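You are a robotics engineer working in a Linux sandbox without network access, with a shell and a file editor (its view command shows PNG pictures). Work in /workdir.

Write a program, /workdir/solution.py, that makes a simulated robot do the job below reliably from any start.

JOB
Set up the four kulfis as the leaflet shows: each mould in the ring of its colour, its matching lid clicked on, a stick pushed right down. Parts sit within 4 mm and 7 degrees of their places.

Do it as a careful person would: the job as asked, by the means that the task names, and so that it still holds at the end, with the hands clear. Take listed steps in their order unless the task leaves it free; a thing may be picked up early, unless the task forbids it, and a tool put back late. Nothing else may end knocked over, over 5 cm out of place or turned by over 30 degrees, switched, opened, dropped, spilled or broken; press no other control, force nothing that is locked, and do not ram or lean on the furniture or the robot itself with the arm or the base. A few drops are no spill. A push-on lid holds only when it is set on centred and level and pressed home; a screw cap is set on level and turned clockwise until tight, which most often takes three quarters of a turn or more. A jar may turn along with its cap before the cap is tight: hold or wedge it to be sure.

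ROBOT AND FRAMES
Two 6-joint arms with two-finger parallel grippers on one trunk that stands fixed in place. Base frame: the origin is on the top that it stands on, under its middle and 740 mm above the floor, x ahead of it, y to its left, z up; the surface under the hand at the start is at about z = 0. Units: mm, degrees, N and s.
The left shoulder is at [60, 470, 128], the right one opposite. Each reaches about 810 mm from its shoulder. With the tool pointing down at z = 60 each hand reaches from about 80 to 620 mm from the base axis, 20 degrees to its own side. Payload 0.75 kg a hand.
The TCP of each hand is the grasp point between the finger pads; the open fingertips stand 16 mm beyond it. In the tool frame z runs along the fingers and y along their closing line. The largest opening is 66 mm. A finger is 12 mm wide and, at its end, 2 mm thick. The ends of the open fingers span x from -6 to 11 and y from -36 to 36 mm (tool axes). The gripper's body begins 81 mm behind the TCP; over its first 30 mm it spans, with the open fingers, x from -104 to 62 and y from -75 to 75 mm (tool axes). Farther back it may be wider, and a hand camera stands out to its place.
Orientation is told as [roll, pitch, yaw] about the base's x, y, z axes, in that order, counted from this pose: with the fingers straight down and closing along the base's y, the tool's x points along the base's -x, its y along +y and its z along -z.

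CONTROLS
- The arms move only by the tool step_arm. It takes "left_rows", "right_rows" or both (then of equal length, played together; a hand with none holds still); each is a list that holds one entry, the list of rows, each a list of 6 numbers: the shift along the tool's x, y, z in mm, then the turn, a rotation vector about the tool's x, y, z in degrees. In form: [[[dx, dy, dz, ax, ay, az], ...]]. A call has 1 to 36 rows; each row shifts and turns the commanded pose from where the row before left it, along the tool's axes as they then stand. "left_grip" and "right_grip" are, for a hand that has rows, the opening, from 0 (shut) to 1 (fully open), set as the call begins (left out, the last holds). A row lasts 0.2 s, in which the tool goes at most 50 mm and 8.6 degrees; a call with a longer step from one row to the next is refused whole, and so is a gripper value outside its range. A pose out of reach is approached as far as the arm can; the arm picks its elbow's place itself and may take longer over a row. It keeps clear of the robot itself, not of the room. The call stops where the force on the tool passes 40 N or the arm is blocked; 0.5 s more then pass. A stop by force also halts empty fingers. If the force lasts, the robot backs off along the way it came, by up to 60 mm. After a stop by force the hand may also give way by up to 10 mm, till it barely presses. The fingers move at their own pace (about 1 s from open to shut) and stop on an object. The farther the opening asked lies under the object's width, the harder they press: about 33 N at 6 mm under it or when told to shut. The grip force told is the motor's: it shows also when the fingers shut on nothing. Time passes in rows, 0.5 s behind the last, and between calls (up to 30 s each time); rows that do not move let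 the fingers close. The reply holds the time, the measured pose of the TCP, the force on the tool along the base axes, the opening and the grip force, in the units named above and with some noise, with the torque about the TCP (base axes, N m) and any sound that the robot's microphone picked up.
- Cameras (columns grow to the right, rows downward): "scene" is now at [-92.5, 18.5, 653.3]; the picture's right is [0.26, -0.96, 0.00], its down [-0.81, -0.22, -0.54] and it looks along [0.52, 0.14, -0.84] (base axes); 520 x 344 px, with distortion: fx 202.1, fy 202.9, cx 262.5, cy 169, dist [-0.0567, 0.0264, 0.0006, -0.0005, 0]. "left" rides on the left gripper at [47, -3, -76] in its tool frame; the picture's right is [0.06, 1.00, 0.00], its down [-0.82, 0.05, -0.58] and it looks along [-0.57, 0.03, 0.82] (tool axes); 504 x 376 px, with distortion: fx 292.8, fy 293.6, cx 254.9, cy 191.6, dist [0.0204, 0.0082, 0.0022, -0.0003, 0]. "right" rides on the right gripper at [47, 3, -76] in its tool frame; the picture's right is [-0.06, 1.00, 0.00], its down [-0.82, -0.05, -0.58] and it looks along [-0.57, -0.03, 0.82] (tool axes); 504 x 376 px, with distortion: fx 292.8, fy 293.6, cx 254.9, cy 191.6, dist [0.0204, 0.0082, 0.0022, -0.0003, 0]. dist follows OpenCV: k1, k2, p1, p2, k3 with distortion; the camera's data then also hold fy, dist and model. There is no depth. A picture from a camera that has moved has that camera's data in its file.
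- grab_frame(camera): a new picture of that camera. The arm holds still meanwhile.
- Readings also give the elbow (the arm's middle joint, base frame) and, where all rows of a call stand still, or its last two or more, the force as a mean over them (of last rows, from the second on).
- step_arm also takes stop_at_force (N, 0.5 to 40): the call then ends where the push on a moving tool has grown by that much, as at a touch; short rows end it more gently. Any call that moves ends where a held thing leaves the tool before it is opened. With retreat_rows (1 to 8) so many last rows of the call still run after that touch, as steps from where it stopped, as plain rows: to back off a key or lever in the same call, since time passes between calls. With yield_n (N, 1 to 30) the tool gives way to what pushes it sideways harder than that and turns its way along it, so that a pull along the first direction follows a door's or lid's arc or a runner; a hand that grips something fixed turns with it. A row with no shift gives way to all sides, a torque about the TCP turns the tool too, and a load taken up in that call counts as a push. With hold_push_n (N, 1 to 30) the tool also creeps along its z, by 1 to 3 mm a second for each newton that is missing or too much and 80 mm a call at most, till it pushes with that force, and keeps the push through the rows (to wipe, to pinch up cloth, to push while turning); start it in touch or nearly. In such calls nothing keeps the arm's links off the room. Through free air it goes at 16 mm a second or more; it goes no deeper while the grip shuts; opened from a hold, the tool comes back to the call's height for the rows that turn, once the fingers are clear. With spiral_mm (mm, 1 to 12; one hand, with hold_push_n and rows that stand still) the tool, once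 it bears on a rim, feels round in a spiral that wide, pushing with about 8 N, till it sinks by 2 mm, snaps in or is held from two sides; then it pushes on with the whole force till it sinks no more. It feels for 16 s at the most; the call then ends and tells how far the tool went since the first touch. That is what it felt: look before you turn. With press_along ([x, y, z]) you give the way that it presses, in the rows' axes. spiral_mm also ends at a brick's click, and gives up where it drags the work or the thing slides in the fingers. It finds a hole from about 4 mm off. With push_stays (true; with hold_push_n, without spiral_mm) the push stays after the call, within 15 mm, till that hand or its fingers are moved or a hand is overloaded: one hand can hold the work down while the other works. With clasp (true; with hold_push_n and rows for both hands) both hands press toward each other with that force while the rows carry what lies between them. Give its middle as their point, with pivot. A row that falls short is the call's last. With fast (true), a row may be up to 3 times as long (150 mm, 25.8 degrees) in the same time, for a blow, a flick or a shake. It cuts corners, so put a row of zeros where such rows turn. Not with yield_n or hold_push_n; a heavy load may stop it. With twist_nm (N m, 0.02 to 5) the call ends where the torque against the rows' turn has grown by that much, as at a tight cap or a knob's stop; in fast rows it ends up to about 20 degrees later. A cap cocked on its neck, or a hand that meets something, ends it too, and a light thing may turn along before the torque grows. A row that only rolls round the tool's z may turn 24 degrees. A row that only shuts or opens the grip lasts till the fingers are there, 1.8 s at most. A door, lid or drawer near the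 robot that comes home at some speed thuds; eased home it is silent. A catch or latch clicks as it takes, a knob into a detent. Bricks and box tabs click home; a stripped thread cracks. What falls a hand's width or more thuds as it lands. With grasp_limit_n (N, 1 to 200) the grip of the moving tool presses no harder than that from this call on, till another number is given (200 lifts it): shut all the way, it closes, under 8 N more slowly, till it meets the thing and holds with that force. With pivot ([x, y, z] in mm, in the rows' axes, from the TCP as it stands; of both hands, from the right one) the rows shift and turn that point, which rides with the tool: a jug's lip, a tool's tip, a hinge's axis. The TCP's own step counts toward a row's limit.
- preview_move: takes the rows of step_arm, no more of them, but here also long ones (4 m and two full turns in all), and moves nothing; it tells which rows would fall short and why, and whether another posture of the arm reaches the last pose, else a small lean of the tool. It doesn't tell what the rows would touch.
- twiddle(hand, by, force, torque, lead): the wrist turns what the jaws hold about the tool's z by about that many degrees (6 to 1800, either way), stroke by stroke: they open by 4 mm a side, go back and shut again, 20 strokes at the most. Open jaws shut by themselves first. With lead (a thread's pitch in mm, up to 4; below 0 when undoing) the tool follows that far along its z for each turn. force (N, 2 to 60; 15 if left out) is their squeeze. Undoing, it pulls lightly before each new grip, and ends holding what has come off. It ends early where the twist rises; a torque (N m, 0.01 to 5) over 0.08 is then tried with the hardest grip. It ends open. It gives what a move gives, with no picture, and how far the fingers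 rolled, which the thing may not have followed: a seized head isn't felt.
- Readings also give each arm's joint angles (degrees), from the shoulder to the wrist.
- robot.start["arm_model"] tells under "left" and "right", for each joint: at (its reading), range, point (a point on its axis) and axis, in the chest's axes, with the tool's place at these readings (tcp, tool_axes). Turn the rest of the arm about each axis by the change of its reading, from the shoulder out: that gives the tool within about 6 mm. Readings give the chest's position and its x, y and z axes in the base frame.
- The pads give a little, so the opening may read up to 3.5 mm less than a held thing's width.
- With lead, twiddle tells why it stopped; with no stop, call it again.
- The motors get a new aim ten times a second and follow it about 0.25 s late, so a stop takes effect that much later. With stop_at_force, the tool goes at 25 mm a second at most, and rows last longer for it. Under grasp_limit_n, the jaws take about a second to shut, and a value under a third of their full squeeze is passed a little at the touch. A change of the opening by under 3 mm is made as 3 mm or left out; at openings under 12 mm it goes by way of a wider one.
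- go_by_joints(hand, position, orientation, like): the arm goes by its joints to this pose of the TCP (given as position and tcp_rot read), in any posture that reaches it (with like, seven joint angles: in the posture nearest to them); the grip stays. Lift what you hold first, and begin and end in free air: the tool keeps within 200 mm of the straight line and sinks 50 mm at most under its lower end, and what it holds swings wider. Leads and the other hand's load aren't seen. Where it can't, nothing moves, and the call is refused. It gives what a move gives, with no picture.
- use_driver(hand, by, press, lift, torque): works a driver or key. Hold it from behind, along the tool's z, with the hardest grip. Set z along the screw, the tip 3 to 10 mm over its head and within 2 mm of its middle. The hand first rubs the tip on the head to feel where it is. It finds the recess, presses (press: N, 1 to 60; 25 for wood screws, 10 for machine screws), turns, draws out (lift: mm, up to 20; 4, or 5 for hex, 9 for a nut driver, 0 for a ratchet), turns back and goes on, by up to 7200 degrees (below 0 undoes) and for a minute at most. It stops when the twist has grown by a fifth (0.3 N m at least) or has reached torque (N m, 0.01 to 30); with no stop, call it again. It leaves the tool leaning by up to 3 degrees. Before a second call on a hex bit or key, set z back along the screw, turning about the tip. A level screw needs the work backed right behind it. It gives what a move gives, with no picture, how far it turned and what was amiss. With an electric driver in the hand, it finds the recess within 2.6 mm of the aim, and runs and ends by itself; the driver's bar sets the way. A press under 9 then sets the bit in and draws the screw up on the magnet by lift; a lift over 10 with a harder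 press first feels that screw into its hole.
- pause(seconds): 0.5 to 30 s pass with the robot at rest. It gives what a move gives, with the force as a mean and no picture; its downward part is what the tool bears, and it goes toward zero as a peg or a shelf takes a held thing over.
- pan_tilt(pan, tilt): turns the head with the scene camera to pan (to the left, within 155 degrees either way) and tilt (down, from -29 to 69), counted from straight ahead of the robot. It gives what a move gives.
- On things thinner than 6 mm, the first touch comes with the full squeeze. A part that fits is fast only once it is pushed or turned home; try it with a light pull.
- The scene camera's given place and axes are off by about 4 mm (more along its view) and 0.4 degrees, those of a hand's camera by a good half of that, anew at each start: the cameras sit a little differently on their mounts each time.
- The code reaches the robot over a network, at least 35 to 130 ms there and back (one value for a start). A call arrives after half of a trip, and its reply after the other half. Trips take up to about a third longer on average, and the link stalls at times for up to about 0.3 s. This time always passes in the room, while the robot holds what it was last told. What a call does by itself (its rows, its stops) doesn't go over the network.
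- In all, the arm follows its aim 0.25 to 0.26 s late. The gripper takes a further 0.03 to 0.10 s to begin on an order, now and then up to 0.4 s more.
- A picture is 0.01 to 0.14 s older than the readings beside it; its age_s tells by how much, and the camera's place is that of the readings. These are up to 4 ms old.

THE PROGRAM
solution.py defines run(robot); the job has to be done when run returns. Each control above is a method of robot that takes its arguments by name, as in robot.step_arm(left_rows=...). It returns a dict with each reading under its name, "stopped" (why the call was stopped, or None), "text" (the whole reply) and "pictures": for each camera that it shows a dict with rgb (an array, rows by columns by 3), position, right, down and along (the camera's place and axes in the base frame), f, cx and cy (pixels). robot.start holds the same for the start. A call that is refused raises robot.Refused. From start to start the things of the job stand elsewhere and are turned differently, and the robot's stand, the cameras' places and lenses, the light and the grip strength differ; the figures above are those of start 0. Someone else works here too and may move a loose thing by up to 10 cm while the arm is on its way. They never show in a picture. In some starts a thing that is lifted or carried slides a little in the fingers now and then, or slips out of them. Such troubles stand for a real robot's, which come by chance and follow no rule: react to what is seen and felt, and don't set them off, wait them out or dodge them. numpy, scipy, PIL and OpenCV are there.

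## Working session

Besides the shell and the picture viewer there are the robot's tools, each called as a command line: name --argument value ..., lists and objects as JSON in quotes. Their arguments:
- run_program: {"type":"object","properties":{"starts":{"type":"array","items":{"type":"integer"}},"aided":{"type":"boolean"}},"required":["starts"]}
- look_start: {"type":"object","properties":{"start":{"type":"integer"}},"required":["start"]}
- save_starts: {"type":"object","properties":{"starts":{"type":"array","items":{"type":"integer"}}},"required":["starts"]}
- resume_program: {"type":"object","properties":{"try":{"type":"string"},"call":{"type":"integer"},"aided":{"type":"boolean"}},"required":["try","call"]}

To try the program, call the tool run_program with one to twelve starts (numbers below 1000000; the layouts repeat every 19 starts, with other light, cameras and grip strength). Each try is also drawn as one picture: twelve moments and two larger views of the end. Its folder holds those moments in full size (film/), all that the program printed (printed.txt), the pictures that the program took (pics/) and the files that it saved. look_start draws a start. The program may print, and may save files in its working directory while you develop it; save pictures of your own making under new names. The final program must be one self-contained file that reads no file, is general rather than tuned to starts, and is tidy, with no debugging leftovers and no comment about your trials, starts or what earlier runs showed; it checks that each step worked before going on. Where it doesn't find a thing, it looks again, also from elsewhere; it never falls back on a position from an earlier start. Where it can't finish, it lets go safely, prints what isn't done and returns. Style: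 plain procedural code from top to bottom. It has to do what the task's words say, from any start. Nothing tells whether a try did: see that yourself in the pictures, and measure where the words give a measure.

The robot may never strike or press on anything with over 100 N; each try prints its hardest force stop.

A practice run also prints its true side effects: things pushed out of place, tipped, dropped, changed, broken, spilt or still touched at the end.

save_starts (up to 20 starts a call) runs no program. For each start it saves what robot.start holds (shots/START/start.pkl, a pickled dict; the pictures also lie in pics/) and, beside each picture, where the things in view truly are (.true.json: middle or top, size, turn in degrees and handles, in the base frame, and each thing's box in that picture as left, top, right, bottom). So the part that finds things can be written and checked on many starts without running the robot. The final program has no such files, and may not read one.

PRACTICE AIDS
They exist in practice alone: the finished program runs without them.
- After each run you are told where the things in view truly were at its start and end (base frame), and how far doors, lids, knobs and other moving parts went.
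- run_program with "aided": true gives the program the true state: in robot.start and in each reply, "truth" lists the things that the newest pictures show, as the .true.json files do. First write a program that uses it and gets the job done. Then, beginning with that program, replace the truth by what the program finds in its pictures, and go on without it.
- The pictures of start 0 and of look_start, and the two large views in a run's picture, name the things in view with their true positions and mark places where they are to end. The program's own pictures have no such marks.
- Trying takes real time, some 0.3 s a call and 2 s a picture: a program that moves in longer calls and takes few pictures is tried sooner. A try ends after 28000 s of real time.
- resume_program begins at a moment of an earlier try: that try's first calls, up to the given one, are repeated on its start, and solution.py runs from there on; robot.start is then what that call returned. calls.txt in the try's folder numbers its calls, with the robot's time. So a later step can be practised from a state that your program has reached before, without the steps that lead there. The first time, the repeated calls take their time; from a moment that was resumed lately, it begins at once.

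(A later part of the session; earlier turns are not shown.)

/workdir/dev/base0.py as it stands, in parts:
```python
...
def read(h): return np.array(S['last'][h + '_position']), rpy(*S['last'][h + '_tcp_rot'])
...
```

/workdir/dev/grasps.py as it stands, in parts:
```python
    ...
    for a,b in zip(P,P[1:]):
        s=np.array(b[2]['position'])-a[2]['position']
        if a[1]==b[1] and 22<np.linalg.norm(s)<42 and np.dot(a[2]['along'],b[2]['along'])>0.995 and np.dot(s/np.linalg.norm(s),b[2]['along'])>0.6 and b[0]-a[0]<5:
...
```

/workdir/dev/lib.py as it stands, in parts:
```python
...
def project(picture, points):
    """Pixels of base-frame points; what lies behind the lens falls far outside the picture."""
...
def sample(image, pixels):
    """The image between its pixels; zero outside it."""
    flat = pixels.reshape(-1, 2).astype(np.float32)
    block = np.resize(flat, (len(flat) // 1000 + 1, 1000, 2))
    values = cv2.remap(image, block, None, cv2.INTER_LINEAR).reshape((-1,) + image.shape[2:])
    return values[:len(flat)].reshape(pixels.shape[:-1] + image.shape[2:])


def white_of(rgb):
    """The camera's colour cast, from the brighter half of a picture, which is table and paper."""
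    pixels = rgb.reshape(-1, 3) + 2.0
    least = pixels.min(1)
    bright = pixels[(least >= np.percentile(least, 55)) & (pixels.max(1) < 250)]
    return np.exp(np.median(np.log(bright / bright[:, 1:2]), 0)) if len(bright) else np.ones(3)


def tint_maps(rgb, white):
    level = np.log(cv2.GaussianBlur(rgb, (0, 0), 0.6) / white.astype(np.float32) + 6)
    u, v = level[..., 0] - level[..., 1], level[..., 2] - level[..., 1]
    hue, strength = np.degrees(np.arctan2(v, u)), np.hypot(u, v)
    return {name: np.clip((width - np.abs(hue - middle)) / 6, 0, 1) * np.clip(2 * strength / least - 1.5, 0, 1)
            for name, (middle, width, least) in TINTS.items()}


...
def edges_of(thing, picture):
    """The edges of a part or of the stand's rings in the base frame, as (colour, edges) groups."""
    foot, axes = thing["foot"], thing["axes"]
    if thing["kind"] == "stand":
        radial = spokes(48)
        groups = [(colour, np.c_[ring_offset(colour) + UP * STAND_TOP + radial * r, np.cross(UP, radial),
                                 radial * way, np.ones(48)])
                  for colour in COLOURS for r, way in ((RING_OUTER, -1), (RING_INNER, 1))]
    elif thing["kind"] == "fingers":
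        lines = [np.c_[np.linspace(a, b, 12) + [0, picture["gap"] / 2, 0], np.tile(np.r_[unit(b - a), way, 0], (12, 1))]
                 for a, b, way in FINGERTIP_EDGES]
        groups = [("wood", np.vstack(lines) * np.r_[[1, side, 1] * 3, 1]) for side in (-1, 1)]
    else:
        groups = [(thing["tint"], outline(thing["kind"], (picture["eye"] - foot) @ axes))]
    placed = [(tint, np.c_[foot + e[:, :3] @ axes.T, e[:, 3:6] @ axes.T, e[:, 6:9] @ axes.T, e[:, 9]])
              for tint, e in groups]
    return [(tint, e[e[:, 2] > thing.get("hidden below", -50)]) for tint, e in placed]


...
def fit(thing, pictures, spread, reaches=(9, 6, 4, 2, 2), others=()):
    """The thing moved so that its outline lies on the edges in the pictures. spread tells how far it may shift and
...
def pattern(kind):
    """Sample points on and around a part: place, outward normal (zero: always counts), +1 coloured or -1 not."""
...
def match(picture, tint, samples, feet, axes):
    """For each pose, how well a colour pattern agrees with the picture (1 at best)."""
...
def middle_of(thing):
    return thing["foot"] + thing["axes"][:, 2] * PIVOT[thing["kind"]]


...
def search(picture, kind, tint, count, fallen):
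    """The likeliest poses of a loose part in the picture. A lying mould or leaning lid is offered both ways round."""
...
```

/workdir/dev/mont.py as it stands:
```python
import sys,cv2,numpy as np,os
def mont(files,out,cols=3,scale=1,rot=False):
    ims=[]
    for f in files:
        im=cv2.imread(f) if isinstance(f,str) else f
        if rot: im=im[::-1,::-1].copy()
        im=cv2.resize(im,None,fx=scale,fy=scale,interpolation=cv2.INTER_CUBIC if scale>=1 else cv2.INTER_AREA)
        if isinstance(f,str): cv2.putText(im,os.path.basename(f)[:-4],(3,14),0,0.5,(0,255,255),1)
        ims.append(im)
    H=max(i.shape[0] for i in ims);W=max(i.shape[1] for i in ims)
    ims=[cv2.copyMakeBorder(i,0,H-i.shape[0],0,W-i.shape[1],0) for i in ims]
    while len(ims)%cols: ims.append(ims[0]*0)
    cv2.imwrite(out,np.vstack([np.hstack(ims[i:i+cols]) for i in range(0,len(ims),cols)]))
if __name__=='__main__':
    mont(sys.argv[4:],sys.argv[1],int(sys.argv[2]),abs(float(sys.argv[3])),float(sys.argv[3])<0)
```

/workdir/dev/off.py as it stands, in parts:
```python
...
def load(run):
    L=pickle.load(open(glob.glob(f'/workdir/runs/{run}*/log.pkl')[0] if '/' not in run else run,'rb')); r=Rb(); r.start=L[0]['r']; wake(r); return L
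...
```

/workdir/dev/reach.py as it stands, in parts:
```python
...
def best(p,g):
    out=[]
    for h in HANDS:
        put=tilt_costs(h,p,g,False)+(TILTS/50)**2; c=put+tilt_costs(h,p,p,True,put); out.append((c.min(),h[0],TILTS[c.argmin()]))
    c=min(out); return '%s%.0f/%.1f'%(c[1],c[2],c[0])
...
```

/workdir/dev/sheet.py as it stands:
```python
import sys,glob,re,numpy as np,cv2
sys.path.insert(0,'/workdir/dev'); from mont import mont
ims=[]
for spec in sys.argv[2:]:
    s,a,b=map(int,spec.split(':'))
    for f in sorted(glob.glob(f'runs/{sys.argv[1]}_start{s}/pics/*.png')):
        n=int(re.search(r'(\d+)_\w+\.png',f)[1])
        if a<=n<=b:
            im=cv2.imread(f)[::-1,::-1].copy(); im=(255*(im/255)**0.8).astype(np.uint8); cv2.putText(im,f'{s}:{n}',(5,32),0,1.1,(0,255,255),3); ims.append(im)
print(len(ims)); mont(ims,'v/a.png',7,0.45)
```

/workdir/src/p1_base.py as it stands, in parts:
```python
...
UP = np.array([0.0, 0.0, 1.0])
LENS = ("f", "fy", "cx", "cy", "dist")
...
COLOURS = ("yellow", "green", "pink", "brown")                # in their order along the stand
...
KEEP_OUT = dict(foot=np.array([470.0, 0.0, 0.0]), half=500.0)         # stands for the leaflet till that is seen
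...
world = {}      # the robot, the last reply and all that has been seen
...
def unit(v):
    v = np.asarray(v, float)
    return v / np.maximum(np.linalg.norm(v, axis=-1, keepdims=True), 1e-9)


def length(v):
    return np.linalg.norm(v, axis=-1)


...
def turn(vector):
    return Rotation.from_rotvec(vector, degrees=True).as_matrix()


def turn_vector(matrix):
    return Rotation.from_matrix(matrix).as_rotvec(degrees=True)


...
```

View /workdir/v/b.png

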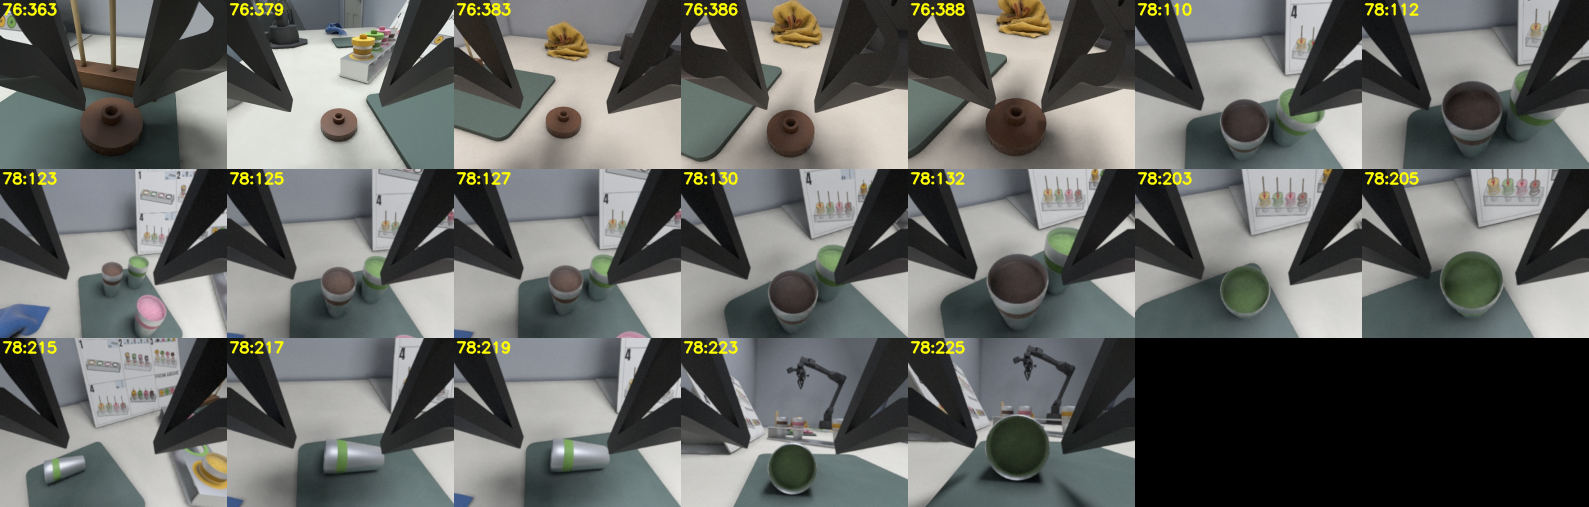

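View /workdir/v/a.png

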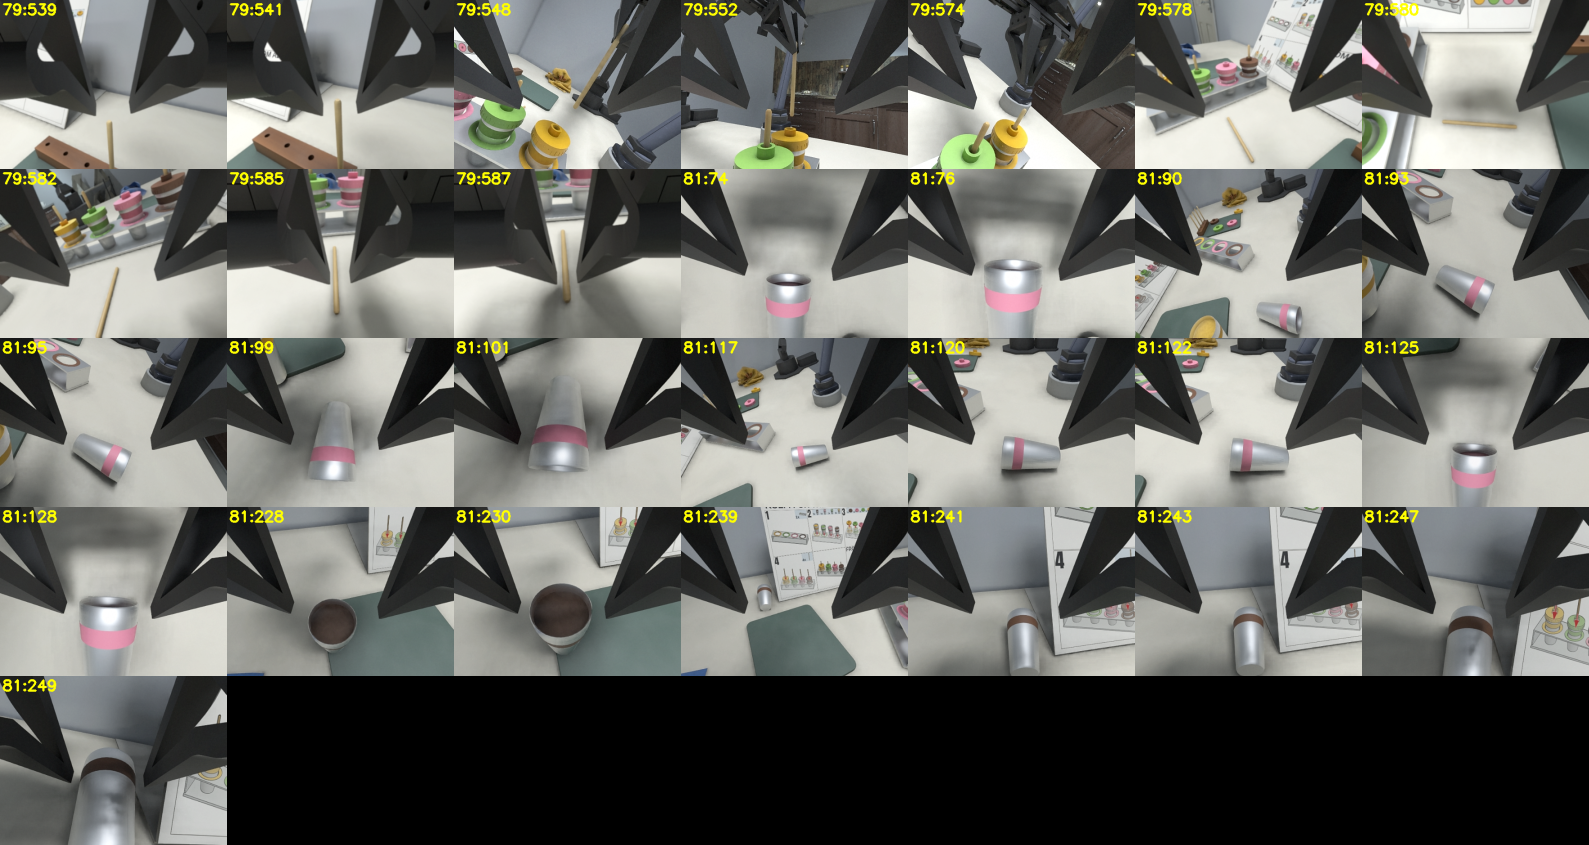

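```bash
cd /workdir && ./py dev/sheet.py 033 79:470:536 82:290:313 81:252:275; cat > dev/sticks.py <<'E'
"""Stick heights in an unaided run, from its saved hand pictures: the stick fitted against its lid."""
from off import *
import json,re,sys
def heights(run,s,places):
    world.update(parts={},stand=None,leaflet=KEEP_OUT,white={})
    P=sorted(glob.glob(f'runs/{run}_start{s}/pics/*_[lr]*t.png'),key=lambda f:-int(re.search(r'(\d+)_\w+\.png',f)[1]))[:34]
    res={c:[] for c in COLOURS}
    for f in P:
        j=json.load(open(f.replace('.png','.json'))); rgb=cv2.imread(f)[...,::-1].astype(np.float32)
        p={k:j[k] for k in LENS}; p.update(rgb=rgb,eye=np.array(j['position']),axes=turn(turn_vector(np.array([j['right'],j['down'],j['along']]).T)),tint=tint_maps(rgb,white_of(rgb)),open=(cv2.GaussianBlur(rgb.max(2),(0,0),1.5)>-1).astype(np.float32))
        for c,xy in zip(COLOURS,places):
            lid=dict(name=('lid',c),kind='lid',tint=c,foot=np.r_[xy,79.5],axes=np.eye(3)); u=project(p,middle_of(lid))
            if len(res[c])>=2 or not(60<u[0]<444 and 20<u[1]<250) or length(middle_of(lid)-p['eye'])>300 or abs(unit(middle_of(lid)-p['eye'])[2])>0.75: continue
            g=np.array([(a,b,0) for a in range(-30,31,3) for b in range(-30,31,3)])@p['axes'].T+lid['foot']
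            sc=match(p,c,pattern('lid'),g,np.eye(3)); best=max((fit(dict(lid,foot=g[i]+UP*dz),[p],[8,8,8,4,4,4],(12,8,5,3,2,2)) for i in np.argsort(-sc)[:12:4] for dz in (0,5)),key=proof)
            if best['support']<0.7 or best['seen']<90: continue
            ax=best['axes'][:,2]
            st=max((fit(dict(kind='stick',tint='wood',axes=best['axes'],foot=best['foot']+ax*(r-60),**{'hidden below':best['foot'][2]+24}),[p],[3,3,0.01,3,3,3],(4,3,2,2)) for r in (0,)),key=proof)
            if st['support']<0.6: continue
            t=np.arange(85,140,0.5); col=sample(p['tint']['wood'],project(p,st['foot']+st['axes'][:,2]*t[:,None])); px=sample(rgb,project(p,st['foot']+st['axes'][:,2]*t[:,None]))
            jump=length(px[4:]-px[:-4])*(t[2:-2]>100); res[c].append(round(float(t[2+jump.argmax()]-115),1))
    print(s,res,flush=True)
for s,places in eval(open(sys.argv[2]).read()).items(): heights(sys.argv[1],s,places)
E
cat > v/p33.txt <<'E'
{76:[(306,45),(355,98),(405,148),(458,201)],77:[(449,102),(405,157),(357,212),(313,268)],78:[(218,147),(280,108),(342,69),(403,30)],79:[(197,133),(268,139),(340,141),(411,145)],80:[(350,-6),(324,61),(297,129),(272,194)],81:[(447,-51),(390,-10),(331,34),(274,78)],82:[(410,-111),(378,-46),(348,20),(317,82)],83:[(412,-37),(344,-15),(274,9),(204,28)],84:[(300,265),(335,203),(371,142),(408,81)],85:[(276,-21),(330,26),(383,75),(438,123)],86:[(217,180),(283,154),(350,126),(417,97)],87:[(426,108),(364,146),(304,186),(244,223)]}
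E
./py dev/sticks.py 033 v/p33.txt
```

```text
23
76 {'yellow': [11.0], 'green': [-1.0, 21.0], 'pink': [8.5, 8.0], 'brown': [14.0, -1.5]}
77 {'yellow': [1.0], 'green': [13.5, 18.0], 'pink': [4.5, 1.0], 'brown': [0.0, 9.5]}
78 {'yellow': [11.0], 'green': [17.0], 'pink': [1.0, 0.5], 'brown': [9.0]}
79 {'yellow': [0.5, 12.0], 'green': [13.5, 0.5], 'pink': [-1.0], 'brown': [17.5, 1.5]}
80 {'yellow': [1.0], 'green': [0.5], 'pink': [0.5], 'brown': [23.5]}
81 {'yellow': [2.0, 1.0], 'green': [19.5], 'pink': [12.5, -9.0], 'brown': [0.5]}
82 {'yellow': [5.5], 'green': [1.0, 0.5], 'pink': [11.0], 'brown': [0.5, 6.0]}
83 {'yellow': [0.5, 1.0], 'green': [0.0], 'pink': [0.0], 'brown': [0.5]}
84 {'yellow': [0.0, 13.5], 'green': [-4.0, 0.5], 'pink': [22.5, 1.5], 'brown': [0.5]}
85 {'yellow': [0.0], 'green': [0.0, 3.5], 'pink': [0.5, 1.0], 'brown': [10.0]}
86 {'yellow': [13.0, 0.5], 'green': [0.5, -9.0], 'pink': [0.0], 'brown': [4.0, 16.0]}
87 {'yellow': [0.5], 'green': [-1.5], 'pink': [0.5], 'brown': [1.0]}
```

View /workdir/v/a.png

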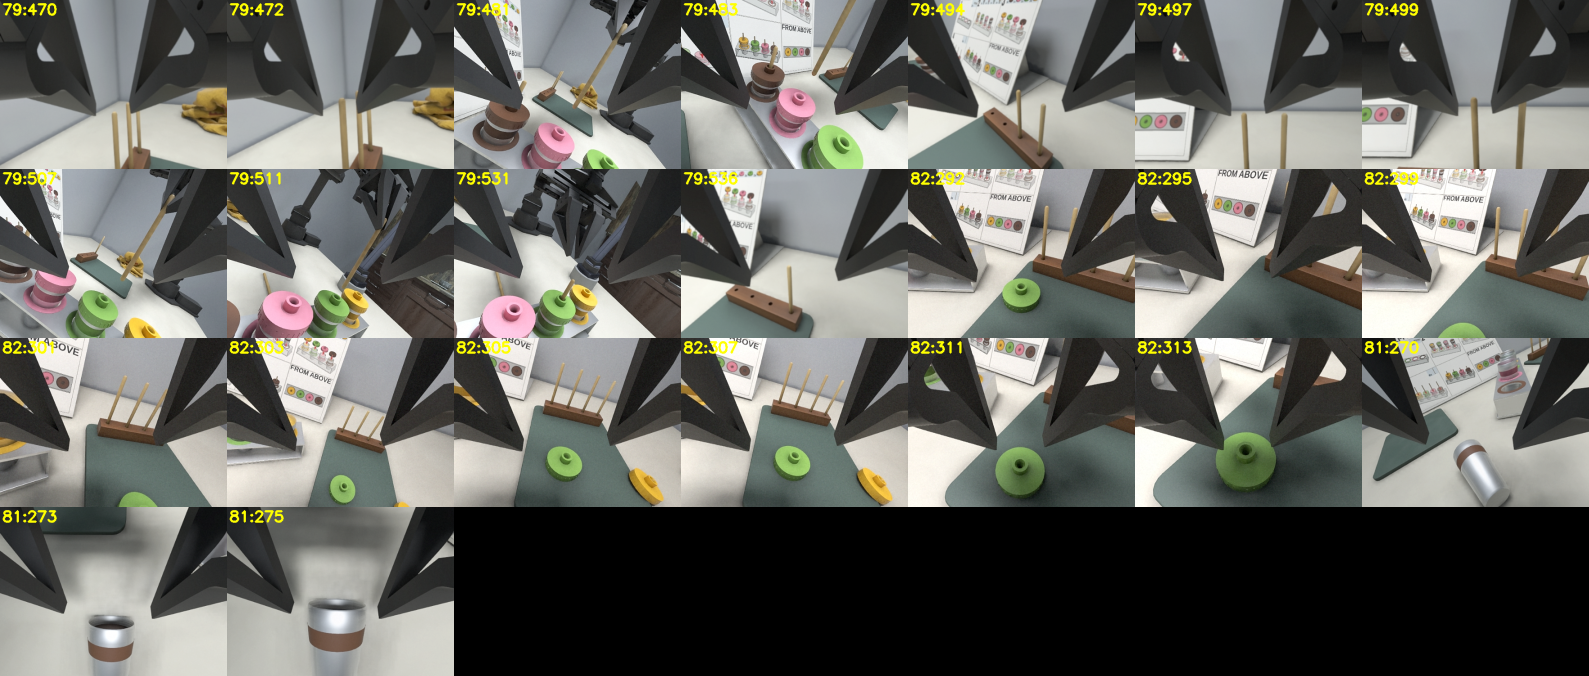

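```bash
cd /workdir && python3 - <<'E'
s=open('dev/sticks.py').read()
s=s.replace("jump=length(px[4:]-px[:-4])*(t[2:-2]>100); res[c].append(round(float(t[2+jump.argmax()]-115),1))",
"""gone=np.convolve(col<0.35,np.ones(6),'valid')>5; gone&=t[:len(gone)]>100
            res[c].append(round(float(t[gone.argmax()]-115),1) if gone.any() else None)
            if len(res[c])==1:
                top=st['foot']+st['axes'][:,2]*115; im=np.clip((rgb/255)**0.8*255,0,255).astype(np.uint8)[...,::-1].copy(); k=length(top-p['eye'])/200*1.25
                u=project(p,top); v=project(p,best['foot']+ax*21); d=unit(u-v); M=np.array([[-d[1],d[0]],[-d[0],-d[1]]])*k
                M=np.c_[M,np.array([65,28])-M@u]; im=cv2.warpAffine(im,M,(130,150),flags=cv2.INTER_CUBIC)
                cv2.line(im,(45,28),(56,28),(0,0,255),1); cv2.line(im,(74,28),(85,28),(0,0,255),1); cv2.putText(im,str(s),(2,14),0,0.5,(0,255,255),2); crops[s,c]=im""")
s=s.replace("def heights","crops={}\ndef heights")
s+="\nS=sorted({k[0] for k in crops})\nmont([crops.get((s,c),np.zeros((150,130,3),np.uint8)) for c in COLOURS for s in S],'v/a.png',len(S),1)\n"
open('dev/sticks.py','w').write(s)
E
./py dev/sticks.py 033 v/p33.txt
```

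```text
76 {'yellow': [0.5], 'green': [1.5, 1.0], 'pink': [1.0, 0.5], 'brown': [2.0, 0.5]}
77 {'yellow': [1.0], 'green': [1.0, 1.0], 'pink': [2.0, 1.0], 'brown': [1.5, 0.0]}
78 {'yellow': [1.0], 'green': [5.0], 'pink': [0.5, 0.0], 'brown': [0.0]}
79 {'yellow': [1.5, 0.5], 'green': [2.0, 1.0], 'pink': [1.5], 'brown': [0.5, 0.5]}
80 {'yellow': [1.5], 'green': [1.0], 'pink': [1.0], 'brown': [2.5]}
81 {'yellow': [2.0, 1.0], 'green': [1.0], 'pink': [-0.5, None], 'brown': [0.5]}
82 {'yellow': [0.5], 'green': [1.5, 0.5], 'pink': [0.0], 'brown': [1.0, 1.5]}
83 {'yellow': [0.5, 0.0], 'green': [0.5], 'pink': [0.5], 'brown': [1.0]}
84 {'yellow': [1.5, 1.0], 'green': [-3.0, 0.5], 'pink': [1.5, 0.5], 'brown': [2.5]}
85 {'yellow': [1.5], 'green': [0.0, 4.0], 'pink': [1.5, 0.0], 'brown': [1.0]}
86 {'yellow': [1.5, 3.0], 'green': [1.5, None], 'pink': [1.5], 'brown': [0.5, 0.0]}
87 {'yellow': [2.0], 'green': [1.0], 'pink': [1.5], 'brown': [1.0]}
```

View /workdir/v/a.png

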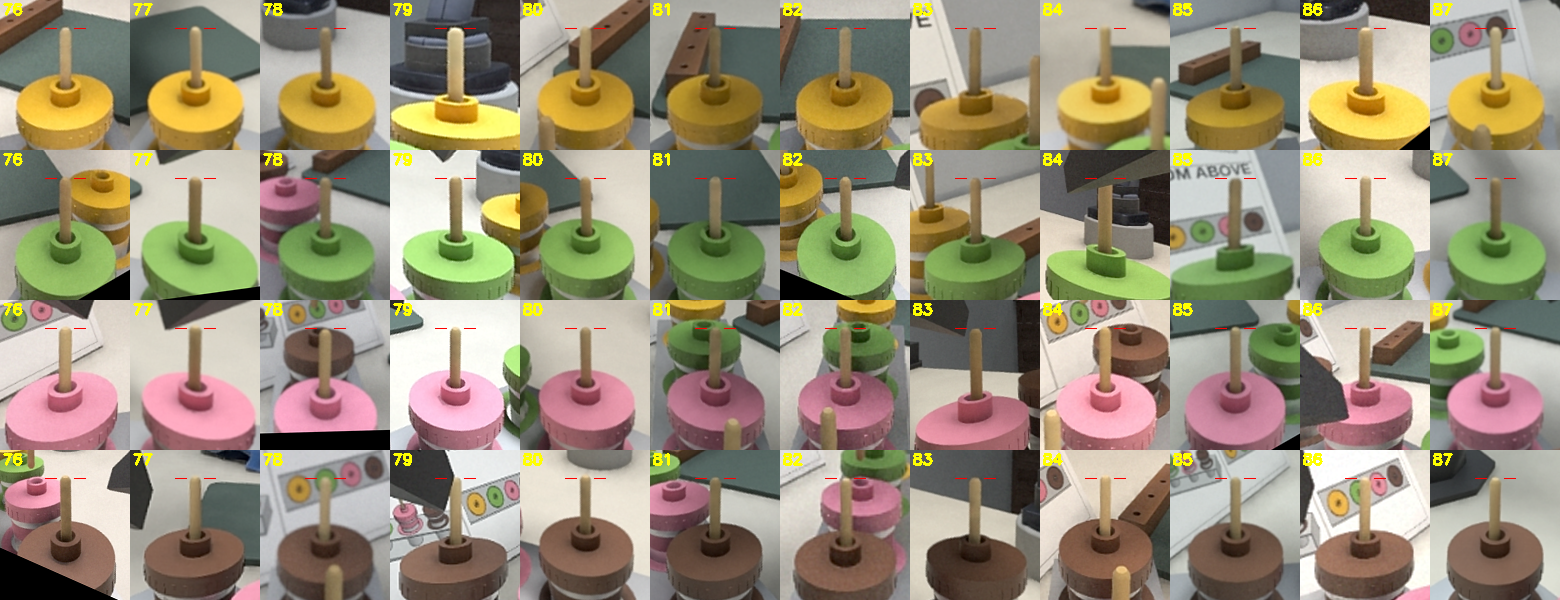

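run_program --starts '[88,89,90,91,92,93,94]' --aided false

```text
start 88: the program ran to its end; ended at 923 s after 518 calls; force stops 0; side effects: none; picture: runs/034_start88/film.png
truly, at the start (base frame, mm): kulfi stand middle [326.0, 89.0, 25.0], turned -39.0 degrees; mango mould middle [246.0, 443.0, 49.0], turned -50.0 degrees; bamboo stick middle [435.0, -152.0, 67.0], turned -97.0 degrees; pistachio mould middle [381.0, 298.0, 49.0], turned 27.0 degrees; bamboo stick middle [430.0, -191.0, 67.0], turned -97.0 degrees; rose mould middle [251.0, 357.0, 49.0], turned 146.0 degrees; bamboo stick middle [425.0, -231.0, 67.0], turned -97.0 degrees; chocolate mould middle [354.0, 407.0, 49.0], turned -12.0 degrees; bamboo stick middle [420.0, -271.0, 67.0], turned -97.0 degrees; yellow mould lid middle [249.0, -237.0, 20.0], turned -97.0 degrees; green mould lid middle [348.0, -154.0, 20.0], turned -97.0 degrees; pink mould lid middle [266.0, -120.0, 20.0], turned -23.0 degrees; brown mould lid middle [337.0, -247.0, 20.0], turned -97.0 degrees; stick board middle [333.0, -200.0, 17.0], turned -97.0 degrees; kulfi leaflet middle [590.0, 66.0, 133.0], turned -91.0 degrees; mould board middle [340.0, 365.0, 5.0], turned -90.0 degrees
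truly, at the end (base frame, mm): kulfi stand middle [326.0, 89.0, 25.0], turned -39.0 degrees; mango mould middle [242.0, 157.0, 47.0], turned -79.0 degrees; bamboo stick middle [242.0, 158.0, 77.0], turned -35.0 degrees; pistachio mould middle [298.0, 111.0, 47.0], turned -1.0 degrees; bamboo stick middle [298.0, 112.0, 77.0], turned -41.0 degrees; rose mould middle [353.0, 65.0, 47.0], turned 126.0 degrees; bamboo stick middle [354.0, 65.0, 77.0], turned -40.0 degrees; chocolate mould middle [410.0, 21.0, 47.0], turned -51.0 degrees; bamboo stick middle [409.0, 21.0, 77.0], turned -74.0 degrees; yellow mould lid middle [242.0, 157.0, 90.0], turned -156.0 degrees; green mould lid middle [298.0, 111.0, 90.0], turned 19.0 degrees; pink mould lid middle [353.0, 65.0, 90.0], turned -6.0 degrees; brown mould lid middle [410.0, 21.0, 90.0], turned -92.0 degrees; yellow t-shirt middle [283.0, -541.0, 32.0], its own corners (two of the hem, then the upper outer ends) [[204.0, -545.0, 1.0], [276.0, -537.0, 1.0], [332.0, -639.0, 1.0], [228.0, -464.0, 1.0]], the middle of its top edge [367.0, -564.0, 5.0], 21% lying open; mould board middle [340.0, 365.0, 5.0], turned -90.0 degrees; blue napkin middle [291.0, 668.0, 25.0], its own corners [[250.0, 676.0, 1.0], [288.0, 778.0, 1.0], [242.0, 687.0, 49.0], [357.0, 544.0, 3.0]], 21% lying open
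All four kulfis are set up.

start 89: the program ran to its end; ended at 940 s after 536 calls; force stops 0; side effects: none; picture: runs/034_start89/film.png
truly, at the start (base frame, mm): kulfi stand middle [417.0, 128.0, 25.0], turned -80.0 degrees; mango mould middle [313.0, 548.0, 19.0], turned -179.0 degrees; bamboo stick middle [492.0, -129.0, 67.0], turned -90.0 degrees; pistachio mould middle [457.0, 349.0, 49.0], turned 43.0 degrees; bamboo stick middle [492.0, -169.0, 67.0], turned -90.0 degrees; rose mould middle [371.0, 409.0, 49.0], turned -25.0 degrees; bamboo stick middle [491.0, -209.0, 67.0], turned -90.0 degrees; chocolate mould middle [450.0, 430.0, 49.0], turned 45.0 degrees; bamboo stick middle [491.0, -249.0, 67.0], turned -90.0 degrees; yellow mould lid middle [316.0, -259.0, 20.0], turned -135.0 degrees; green mould lid middle [406.0, -142.0, 20.0], turned -90.0 degrees; pink mould lid middle [325.0, -106.0, 20.0], turned -176.0 degrees; brown mould lid middle [424.0, -243.0, 20.0], turned 100.0 degrees; stick board middle [397.0, -189.0, 17.0], turned -90.0 degrees; kulfi leaflet middle [618.0, 149.0, 133.0], turned -90.0 degrees; mould board middle [377.0, 414.0, 5.0], turned -89.0 degrees
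truly, at the end (base frame, mm): kulfi stand middle [417.0, 128.0, 25.0], turned -80.0 degrees; mango mould middle [401.0, 234.0, 47.0], turned -37.0 degrees; pistachio mould middle [413.0, 162.0, 47.0], turned 20.0 degrees; rose mould middle [424.0, 91.0, 47.0], turned -62.0 degrees; bamboo stick middle [424.0, 90.0, 77.0], turned 14.0 degrees; chocolate mould middle [436.0, 21.0, 47.0], turned 8.0 degrees; bamboo stick middle [436.0, 21.0, 77.0], turned -56.0 degrees; yellow mould lid middle [401.0, 234.0, 90.0], turned -66.0 degrees; green mould lid middle [413.0, 162.0, 90.0], turned -105.0 degrees; pink mould lid middle [424.0, 91.0, 90.0], turned -159.0 degrees; brown mould lid middle [436.0, 21.0, 90.0], turned 153.0 degrees; yellow t-shirt middle [333.0, -491.0, 32.0], its own corners (two of the hem, then the upper outer ends) [[254.0, -495.0, 1.0], [326.0, -487.0, 1.0], [382.0, -589.0, 1.0], [278.0, -414.0, 1.0]], the middle of its top edge [417.0, -514.0, 5.0], 21% lying open; mould board middle [377.0, 414.0, 5.0], turned -89.0 degrees; blue napkin middle [342.0, 717.0, 25.0], its own corners [[300.0, 726.0, 1.0], [338.0, 829.0, 1.0], [296.0, 732.0, 42.0], [407.0, 594.0, 3.0]], 21% lying open; stick board middle [395.0, -190.0, 17.0], turned -91.0 degrees
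All four kulfis are set up.

start 90: the program ran to its end; ended at 910 s after 503 calls; force stops 0; side effects: none; picture: runs/034_start90/film.png
truly, at the start (base frame, mm): kulfi stand middle [301.0, 119.0, 25.0], turned -178.0 degrees; mango mould middle [324.0, 424.0, 49.0], turned -173.0 degrees; bamboo stick middle [440.0, -145.0, 67.0], turned -90.0 degrees; pistachio mould middle [363.0, 338.0, 49.0], turned 99.0 degrees; bamboo stick middle [440.0, -185.0, 67.0], turned -90.0 degrees; rose mould middle [252.0, 293.0, 49.0], turned 121.0 degrees; bamboo stick middle [440.0, -225.0, 67.0], turned -90.0 degrees; chocolate mould middle [387.0, 471.0, 19.0], turned 8.0 degrees; bamboo stick middle [440.0, -265.0, 67.0], turned -90.0 degrees; yellow mould lid middle [256.0, -278.0, 20.0], turned -45.0 degrees; green mould lid middle [354.0, -158.0, 20.0], turned -90.0 degrees; pink mould lid middle [266.0, -158.0, 20.0], turned -90.0 degrees; brown mould lid middle [354.0, -252.0, 20.0], turned -90.0 degrees; stick board middle [345.0, -205.0, 17.0], turned -90.0 degrees; kulfi leaflet middle [595.0, 116.0, 133.0], turned -90.0 degrees; mould board middle [339.0, 331.0, 5.0], turned -84.0 degrees
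truly, at the end (base frame, mm): kulfi stand middle [301.0, 119.0, 25.0], turned -178.0 degrees; mango mould middle [410.0, 123.0, 47.0], turned 149.0 degrees; pistachio mould middle [338.0, 121.0, 47.0], turned 69.0 degrees; rose mould middle [266.0, 117.0, 47.0], turned 120.0 degrees; bamboo stick middle [266.0, 117.0, 77.0], turned -39.0 degrees; chocolate mould middle [194.0, 114.0, 47.0], turned 83.0 degrees; bamboo stick middle [194.0, 113.0, 77.0], turned -31.0 degrees; yellow mould lid middle [410.0, 123.0, 90.0], turned 63.0 degrees; green mould lid middle [338.0, 121.0, 90.0], turned -46.0 degrees; pink mould lid middle [266.0, 117.0, 90.0], turned -75.0 degrees; brown mould lid middle [194.0, 114.0, 90.0], turned -42.0 degrees; yellow t-shirt middle [283.0, -541.0, 32.0], its own corners (two of the hem, then the upper outer ends) [[204.0, -545.0, 1.0], [276.0, -537.0, 1.0], [332.0, -639.0, 1.0], [228.0, -464.0, 1.0]], the middle of its top edge [367.0, -564.0, 5.0], 21% lying open; mould board middle [339.0, 331.0, 5.0], turned -84.0 degrees; blue napkin middle [292.0, 668.0, 25.0], its own corners [[250.0, 676.0, 1.0], [288.0, 778.0, 1.0], [242.0, 687.0, 49.0], [357.0, 544.0, 3.0]], 21% lying open; stick board middle [345.0, -205.0, 17.0], turned -90.0 degrees
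All four kulfis are set up.

start 91: the program ran to its end; ended at 945 s after 528 calls; force stops 0; side effects: none; picture: runs/034_start91/film.png
truly, at the start (base frame, mm): kulfi stand middle [317.0, 62.0, 25.0], turned -178.0 degrees; mango mould middle [215.0, 560.0, 20.0], turned -92.0 degrees; bamboo stick middle [436.0, -41.0, 67.0], turned -89.0 degrees; pistachio mould middle [355.0, 417.0, 49.0], turned 82.0 degrees; bamboo stick middle [437.0, -81.0, 67.0], turned -89.0 degrees; rose mould middle [251.0, 439.0, 49.0], turned 73.0 degrees; bamboo stick middle [438.0, -121.0, 67.0], turned -89.0 degrees; chocolate mould middle [413.0, 566.0, 49.0], turned 135.0 degrees; bamboo stick middle [439.0, -161.0, 67.0], turned -89.0 degrees; yellow mould lid middle [294.0, -208.0, 17.0], turned -23.0 degrees; green mould lid middle [380.0, -41.0, 20.0], turned 116.0 degrees; pink mould lid middle [278.0, -49.0, 20.0], turned 6.0 degrees; brown mould lid middle [391.0, -177.0, 20.0], turned 89.0 degrees; stick board middle [342.0, -103.0, 17.0], turned -89.0 degrees; kulfi leaflet middle [580.0, 180.0, 133.0], turned -90.0 degrees; yellow t-shirt middle [283.0, -441.0, 32.0], its own corners (two of the hem, then the upper outer ends) [[204.0, -445.0, 1.0], [276.0, -437.0, 1.0], [332.0, -539.0, 1.0], [228.0, -364.0, 1.0]], the middle of its top edge [367.0, -464.0, 5.0], 21% lying open
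truly, at the end (base frame, mm): kulfi stand middle [317.0, 62.0, 25.0], turned -178.0 degrees; mango mould middle [425.0, 65.0, 47.0], turned -11.0 degrees; bamboo stick middle [425.0, 65.0, 77.0], turned -81.0 degrees; pistachio mould middle [354.0, 62.0, 47.0], turned 37.0 degrees; bamboo stick middle [354.0, 61.0, 77.0], turned -50.0 degrees; rose mould middle [282.0, 62.0, 47.0], turned 43.0 degrees; bamboo stick middle [282.0, 61.0, 77.0], turned -41.0 degrees; chocolate mould middle [210.0, 58.0, 47.0], turned 68.0 degrees; bamboo stick middle [210.0, 59.0, 77.0], turned -57.0 degrees; yellow mould lid middle [425.0, 65.0, 90.0], turned 74.0 degrees; green mould lid middle [354.0, 62.0, 90.0], turned 155.0 degrees; pink mould lid middle [282.0, 62.0, 90.0], turned 0.0 degrees; brown mould lid middle [210.0, 58.0, 90.0], turned 129.0 degrees; yellow t-shirt middle [283.0, -441.0, 32.0], its own corners (two of the hem, then the upper outer ends) [[204.0, -445.0, 1.0], [276.0, -437.0, 1.0], [332.0, -539.0, 1.0], [228.0, -364.0, 1.0]], the middle of its top edge [367.0, -464.0, 5.0], 21% lying open; mould board middle [350.0, 480.0, 5.0], turned -93.0 degrees; blue napkin middle [291.0, 768.0, 25.0], its own corners [[250.0, 776.0, 1.0], [288.0, 878.0, 1.0], [242.0, 787.0, 49.0], [357.0, 644.0, 3.0]], 21% lying open
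All four kulfis are set up.

start 92: the program ran to its end; ended at 984 s after 539 calls; force stops 0; side effects: none; picture: runs/034_start92/film.png
truly, at the start (base frame, mm): kulfi stand middle [296.0, 143.0, 25.0], turned 173.0 degrees; mango mould middle [259.0, 439.0, 49.0], turned 161.0 degrees; bamboo stick middle [440.0, -145.0, 67.0], turned -90.0 degrees; pistachio mould middle [427.0, 385.0, 49.0], turned 174.0 degrees; bamboo stick middle [440.0, -185.0, 67.0], turned -90.0 degrees; rose mould middle [331.0, 215.0, 23.0], turned 170.0 degrees; bamboo stick middle [440.0, -225.0, 67.0], turned -90.0 degrees; chocolate mould middle [454.0, 503.0, 20.0], turned 8.0 degrees; bamboo stick middle [440.0, -265.0, 67.0], turned -90.0 degrees; yellow mould lid middle [266.0, -252.0, 20.0], turned -90.0 degrees; green mould lid middle [354.0, -158.0, 20.0], turned -90.0 degrees; pink mould lid middle [266.0, -158.0, 20.0], turned -90.0 degrees; brown mould lid middle [347.0, -292.0, 20.0], turned 2.0 degrees; stick board middle [345.0, -205.0, 17.0], turned -90.0 degrees; kulfi leaflet middle [571.0, 135.0, 133.0], turned -91.0 degrees; mould board middle [351.0, 366.0, 5.0], turned -88.0 degrees
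truly, at the end (base frame, mm): kulfi stand middle [296.0, 143.0, 25.0], turned 173.0 degrees; mango mould middle [402.0, 130.0, 47.0], turned 130.0 degrees; bamboo stick middle [402.0, 131.0, 77.0], turned 32.0 degrees; pistachio mould middle [332.0, 140.0, 47.0], turned 139.0 degrees; rose mould middle [261.0, 148.0, 47.0], turned 133.0 degrees; bamboo stick middle [261.0, 147.0, 77.0], turned -31.0 degrees; chocolate mould middle [190.0, 157.0, 47.0], turned 152.0 degrees; bamboo stick middle [190.0, 157.0, 77.0], turned -60.0 degrees; yellow mould lid middle [402.0, 130.0, 90.0], turned 21.0 degrees; green mould lid middle [332.0, 140.0, 90.0], turned -96.0 degrees; pink mould lid middle [261.0, 148.0, 90.0], turned -80.0 degrees; brown mould lid middle [190.0, 157.0, 90.0], turned 10.0 degrees; yellow t-shirt middle [283.0, -541.0, 32.0], its own corners (two of the hem, then the upper outer ends) [[204.0, -545.0, 1.0], [276.0, -537.0, 1.0], [332.0, -639.0, 1.0], [228.0, -464.0, 1.0]], the middle of its top edge [367.0, -564.0, 5.0], 21% lying open; mould board middle [351.0, 366.0, 5.0], turned -88.0 degrees; blue napkin middle [291.0, 668.0, 25.0], its own corners [[250.0, 676.0, 1.0], [288.0, 778.0, 1.0], [242.0, 687.0, 49.0], [357.0, 544.0, 3.0]], 21% lying open; stick board middle [345.0, -204.0, 17.0], turned -90.0 degrees
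All four kulfis are set up.

start 93: the program ran to its end; ended at 937 s after 514 calls; force stops 0; side effects: none; picture: runs/034_start93/film.png
truly, at the start (base frame, mm): kulfi stand middle [309.0, 172.0, 25.0], turned 41.0 degrees; mango mould middle [335.0, 614.0, 19.0], turned -14.0 degrees; bamboo stick middle [440.0, -45.0, 67.0], turned -90.0 degrees; pistachio mould middle [394.0, 387.0, 49.0], turned 56.0 degrees; bamboo stick middle [440.0, -85.0, 67.0], turned -90.0 degrees; rose mould middle [272.0, 381.0, 49.0], turned 23.0 degrees; bamboo stick middle [440.0, -125.0, 67.0], turned -90.0 degrees; chocolate mould middle [384.0, 600.0, 19.0], turned 17.0 degrees; bamboo stick middle [440.0, -165.0, 67.0], turned -90.0 degrees; yellow mould lid middle [245.0, -199.0, 17.0], turned -92.0 degrees; green mould lid middle [386.0, -24.0, 20.0], turned -113.0 degrees; pink mould lid middle [272.0, -24.0, 20.0], turned 77.0 degrees; brown mould lid middle [382.0, -174.0, 20.0], turned 104.0 degrees; stick board middle [345.0, -105.0, 17.0], turned -90.0 degrees; kulfi leaflet middle [574.0, 253.0, 133.0], turned -92.0 degrees; mould board middle [340.0, 465.0, 5.0], turned -90.0 degrees
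truly, at the end (base frame, mm): kulfi stand middle [309.0, 172.0, 25.0], turned 41.0 degrees; mango mould middle [228.0, 103.0, 47.0], turned 16.0 degrees; pistachio mould middle [282.0, 148.0, 47.0], turned -12.0 degrees; bamboo stick middle [336.0, 194.0, 77.0], turned -102.0 degrees; rose mould middle [336.0, 195.0, 47.0], turned 39.0 degrees; bamboo stick middle [283.0, 147.0, 77.0], turned -41.0 degrees; chocolate mould middle [391.0, 241.0, 47.0], turned -130.0 degrees; bamboo stick middle [228.0, 103.0, 77.0], turned -71.0 degrees; yellow mould lid middle [228.0, 103.0, 90.0], turned 152.0 degrees; green mould lid middle [282.0, 148.0, 90.0], turned -115.0 degrees; pink mould lid middle [336.0, 195.0, 90.0], turned 102.0 degrees; brown mould lid middle [391.0, 241.0, 90.0], turned 23.0 degrees; yellow t-shirt middle [283.0, -441.0, 32.0], its own corners (two of the hem, then the upper outer ends) [[204.0, -445.0, 1.0], [276.0, -437.0, 1.0], [332.0, -539.0, 1.0], [228.0, -364.0, 1.0]], the middle of its top edge [367.0, -464.0, 5.0], 21% lying open; mould board middle [341.0, 462.0, 5.0], turned -91.0 degrees; kulfi leaflet middle [574.0, 253.0, 133.0], turned -92.0 degrees; blue napkin middle [291.0, 768.0, 25.0], its own corners [[250.0, 776.0, 1.0], [288.0, 878.0, 1.0], [244.0, 787.0, 49.0], [359.0, 643.0, 3.0]], 21% lying open
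All four kulfis are set up.

start 94: the program ran to its end; ended at 862 s after 479 calls; force stops 0; side effects: none; picture: runs/034_start94/film.png
truly, at the start (base frame, mm): kulfi stand middle [344.0, 113.0, 25.0], turned 4.0 degrees; mango mould middle [307.0, 386.0, 49.0], turned 76.0 degrees; bamboo stick middle [490.0, -195.0, 67.0], turned -90.0 degrees; pistachio mould middle [458.0, 225.0, 49.0], turned -38.0 degrees; bamboo stick middle [490.0, -235.0, 67.0], turned -90.0 degrees; rose mould middle [333.0, 281.0, 49.0], turned 89.0 degrees; bamboo stick middle [490.0, -275.0, 67.0], turned -90.0 degrees; chocolate mould middle [425.0, 373.0, 49.0], turned -16.0 degrees; bamboo stick middle [490.0, -315.0, 67.0], turned -90.0 degrees; yellow mould lid middle [316.0, -302.0, 20.0], turned -90.0 degrees; green mould lid middle [445.0, -210.0, 20.0], turned 84.0 degrees; pink mould lid middle [363.0, -185.0, 20.0], turned -151.0 degrees; brown mould lid middle [406.0, -333.0, 20.0], turned -143.0 degrees; stick board middle [395.0, -255.0, 17.0], turned -90.0 degrees; mould board middle [394.0, 304.0, 5.0], turned -88.0 degrees; kulfi leaflet middle [633.0, 40.0, 133.0], turned -91.0 degrees
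truly, at the end (base frame, mm): kulfi stand middle [344.0, 113.0, 25.0], turned 4.0 degrees; mango mould middle [237.0, 106.0, 47.0], turned 53.0 degrees; pistachio mould middle [308.0, 111.0, 47.0], turned -44.0 degrees; rose mould middle [381.0, 116.0, 47.0], turned 84.0 degrees; bamboo stick middle [309.0, 110.0, 77.0], turned -25.0 degrees; chocolate mould middle [453.0, 122.0, 47.0], turned -37.0 degrees; bamboo stick middle [237.0, 107.0, 77.0], turned -35.0 degrees; yellow mould lid middle [237.0, 106.0, 90.0], turned -88.0 degrees; green mould lid middle [308.0, 111.0, 90.0], turned 152.0 degrees; pink mould lid middle [381.0, 116.0, 90.0], turned -37.0 degrees; brown mould lid middle [453.0, 122.0, 90.0], turned 172.0 degrees; yellow t-shirt middle [333.0, -591.0, 32.0], its own corners (two of the hem, then the upper outer ends) [[254.0, -595.0, 1.0], [326.0, -587.0, 1.0], [382.0, -689.0, 1.0], [279.0, -514.0, 1.0]], the middle of its top edge [417.0, -614.0, 5.0], 21% lying open; blue napkin middle [341.0, 618.0, 25.0], its own corners [[300.0, 626.0, 1.0], [338.0, 728.0, 1.0], [292.0, 637.0, 49.0], [407.0, 494.0, 3.0]], 21% lying open; mould board middle [394.0, 304.0, 5.0], turned -88.0 degrees; stick board middle [395.0, -255.0, 17.0], turned -90.0 degrees
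All four kulfis are set up.
```

```bash
cd /workdir && cat > v/p34.txt <<'E'
{88:[(242,157),(298,111),(353,65),(410,21)],89:[(401,234),(413,162),(424,91),(436,21)],90:[(410,123),(338,121),(266,117),(194,114)],91:[(425,65),(354,62),(282,62),(210,58)],92:[(402,130),(332,140),(261,148),(190,157)],93:[(228,103),(282,148),(336,195),(391,241)],94:[(237,106),(308,111),(381,116),(453,122)]}
E
python3 - <<'E'
import numpy as np
P=eval(open('/workdir/v/p34.txt').read())
S={88:(326,89,-39),89:(417,128,-80),90:(301,119,-178),91:(317,62,-178),92:(296,143,173),93:(309,172,41),94:(344,113,4)}
for s,(x,y,a) in S.items():
    u=np.array([np.cos(np.radians(a)),np.sin(np.radians(a))])
    print(s,[round(float(np.linalg.norm(np.array(p)-[x,y]-u*72*(i-1.5))),1) for i,p in enumerate(P[s])])
E
./py dev/grasps.py 034; ./py dev/sticks.py 034 v/p34.txt; md5sum solution.py runs/03[34]_start{76,94}/solution.py 2>/dev/null
```

```text
88 [0.1, 0.7, 1.7, 0.1]
89 [2.8, 2.7, 1.7, 0.7]
90 [1.1, 1.3, 1.2, 1.5]
91 [0.8, 1.6, 1.6, 1.0]
92 [1.2, 1.4, 1.0, 1.5]
93 [1.9, 0.4, 0.6, 1.9]
94 [0.9, 0.5, 1.2, 1.9]
88 13 77l(357,408,71) 114l(253,362,73) 153l(386,302,72) 186l(246,447,71) 222r(241,-247,22) 271r(402,-172,38) 318l(268,-117,27) 358r(341,-250,26) 402r(442,-146,112) 445r(440,-184,113) 490r(433,-229,109) 530r(415,-279,128) 532r(431,-268,109)
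89 13 72l(312,579,16) 114l(453,428,77) 150l(372,406,74) 188l(457,345,73) 224l(402,-142,35) 271l(326,-107,36) 311r(425,-243,29) 353r(314,-256,30) 378l(249,-42,21) 423l(489,-131,111) 464r(489,-173,103) 510r(485,-208,105) 554r(487,-252,110)
90 13 76l(385,498,18) 118l(326,422,74) 154l(367,335,72) 188l(253,290,75) 227r(259,-285,35) 276l(351,-158,34) 317l(264,-157,32) 359r(356,-258,28) 397r(440,-151,112) 439r(443,-194,111) 479r(443,-234,106) 518r(419,-278,136) 520r(436,-270,107)
91 14 72l(356,413,73) 109l(251,434,75) 148l(415,562,72) 190l(194,556,13) 219l(269,282,13) 252r(289,-204,27) 291r(374,-32,31) 333l(272,-52,34) 373r(390,-171,34) 416l(422,-32,141) 418l(435,-44,116) 461r(433,-72,115) 506r(432,-113,114) 544r(438,-155,113)
92 13 77l(459,529,19) 118l(259,437,69) 157l(429,383,71) 192l(333,234,15) 218l(215,-20,18) 257r(269,-243,31) 307l(354,-158,33) 353l(266,-153,33) 392r(345,-292,27) 433r(442,-139,116) 474r(446,-183,113) 517r(438,-222,114) 557r(439,-264,110)
93 13 82l(325,644,11) 125l(378,622,9) 163l(396,385,72) 195l(277,383,72) 231l(362,-190,37) 275l(269,-33,27) 318l(382,-32,32) 357r(251,-207,26) 400l(425,-42,140) 402l(435,-57,112) 450l(434,-95,111) 487r(441,-115,109) 531r(442,-159,105)
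94 13 67l(429,375,73) 106l(337,285,77) 140l(462,226,70) 180l(310,390,72) 217r(406,-335,27) 257r(362,-181,30) 294r(444,-208,31) 331r(317,-302,28) 367r(490,-192,108) 407r(489,-230,109) 452r(486,-272,113) 492r(475,-321,143) 494r(490,-315,114)
88 {'yellow': [1.5, 1.5], 'green': [1.0], 'pink': [], 'brown': [1.0]}
89 {'yellow': [1.0], 'green': [1.5, None], 'pink': [1.0, 1.5], 'brown': [1.5]}
90 {'yellow': [0.5, 1.0], 'green': [2.0], 'pink': [0.5], 'brown': [0.5]}
91 {'yellow': [1.0, 0.0], 'green': [1.0, 1.0], 'pink': [1.5, 1.0], 'brown': [-0.5]}
92 {'yellow': [0.5, 0.5], 'green': [0.5, 2.0], 'pink': [1.5, 0.5], 'brown': [2.0]}
93 {'yellow': [1.0], 'green': [1.5, 5.0], 'pink': [0.5], 'brown': [0.5, 1.0]}
94 {'yellow': [0.5], 'green': [1.5, 1.0], 'pink': [0.0, 1.5], 'brown': [1.5, 1.0]}
8371ca6716cc873b7b6a434ff660f799  solution.py
8371ca6716cc873b7b6a434ff660f799  runs/033_start76/solution.py
8371ca6716cc873b7b6a434ff660f799  runs/034_start94/solution.py
```

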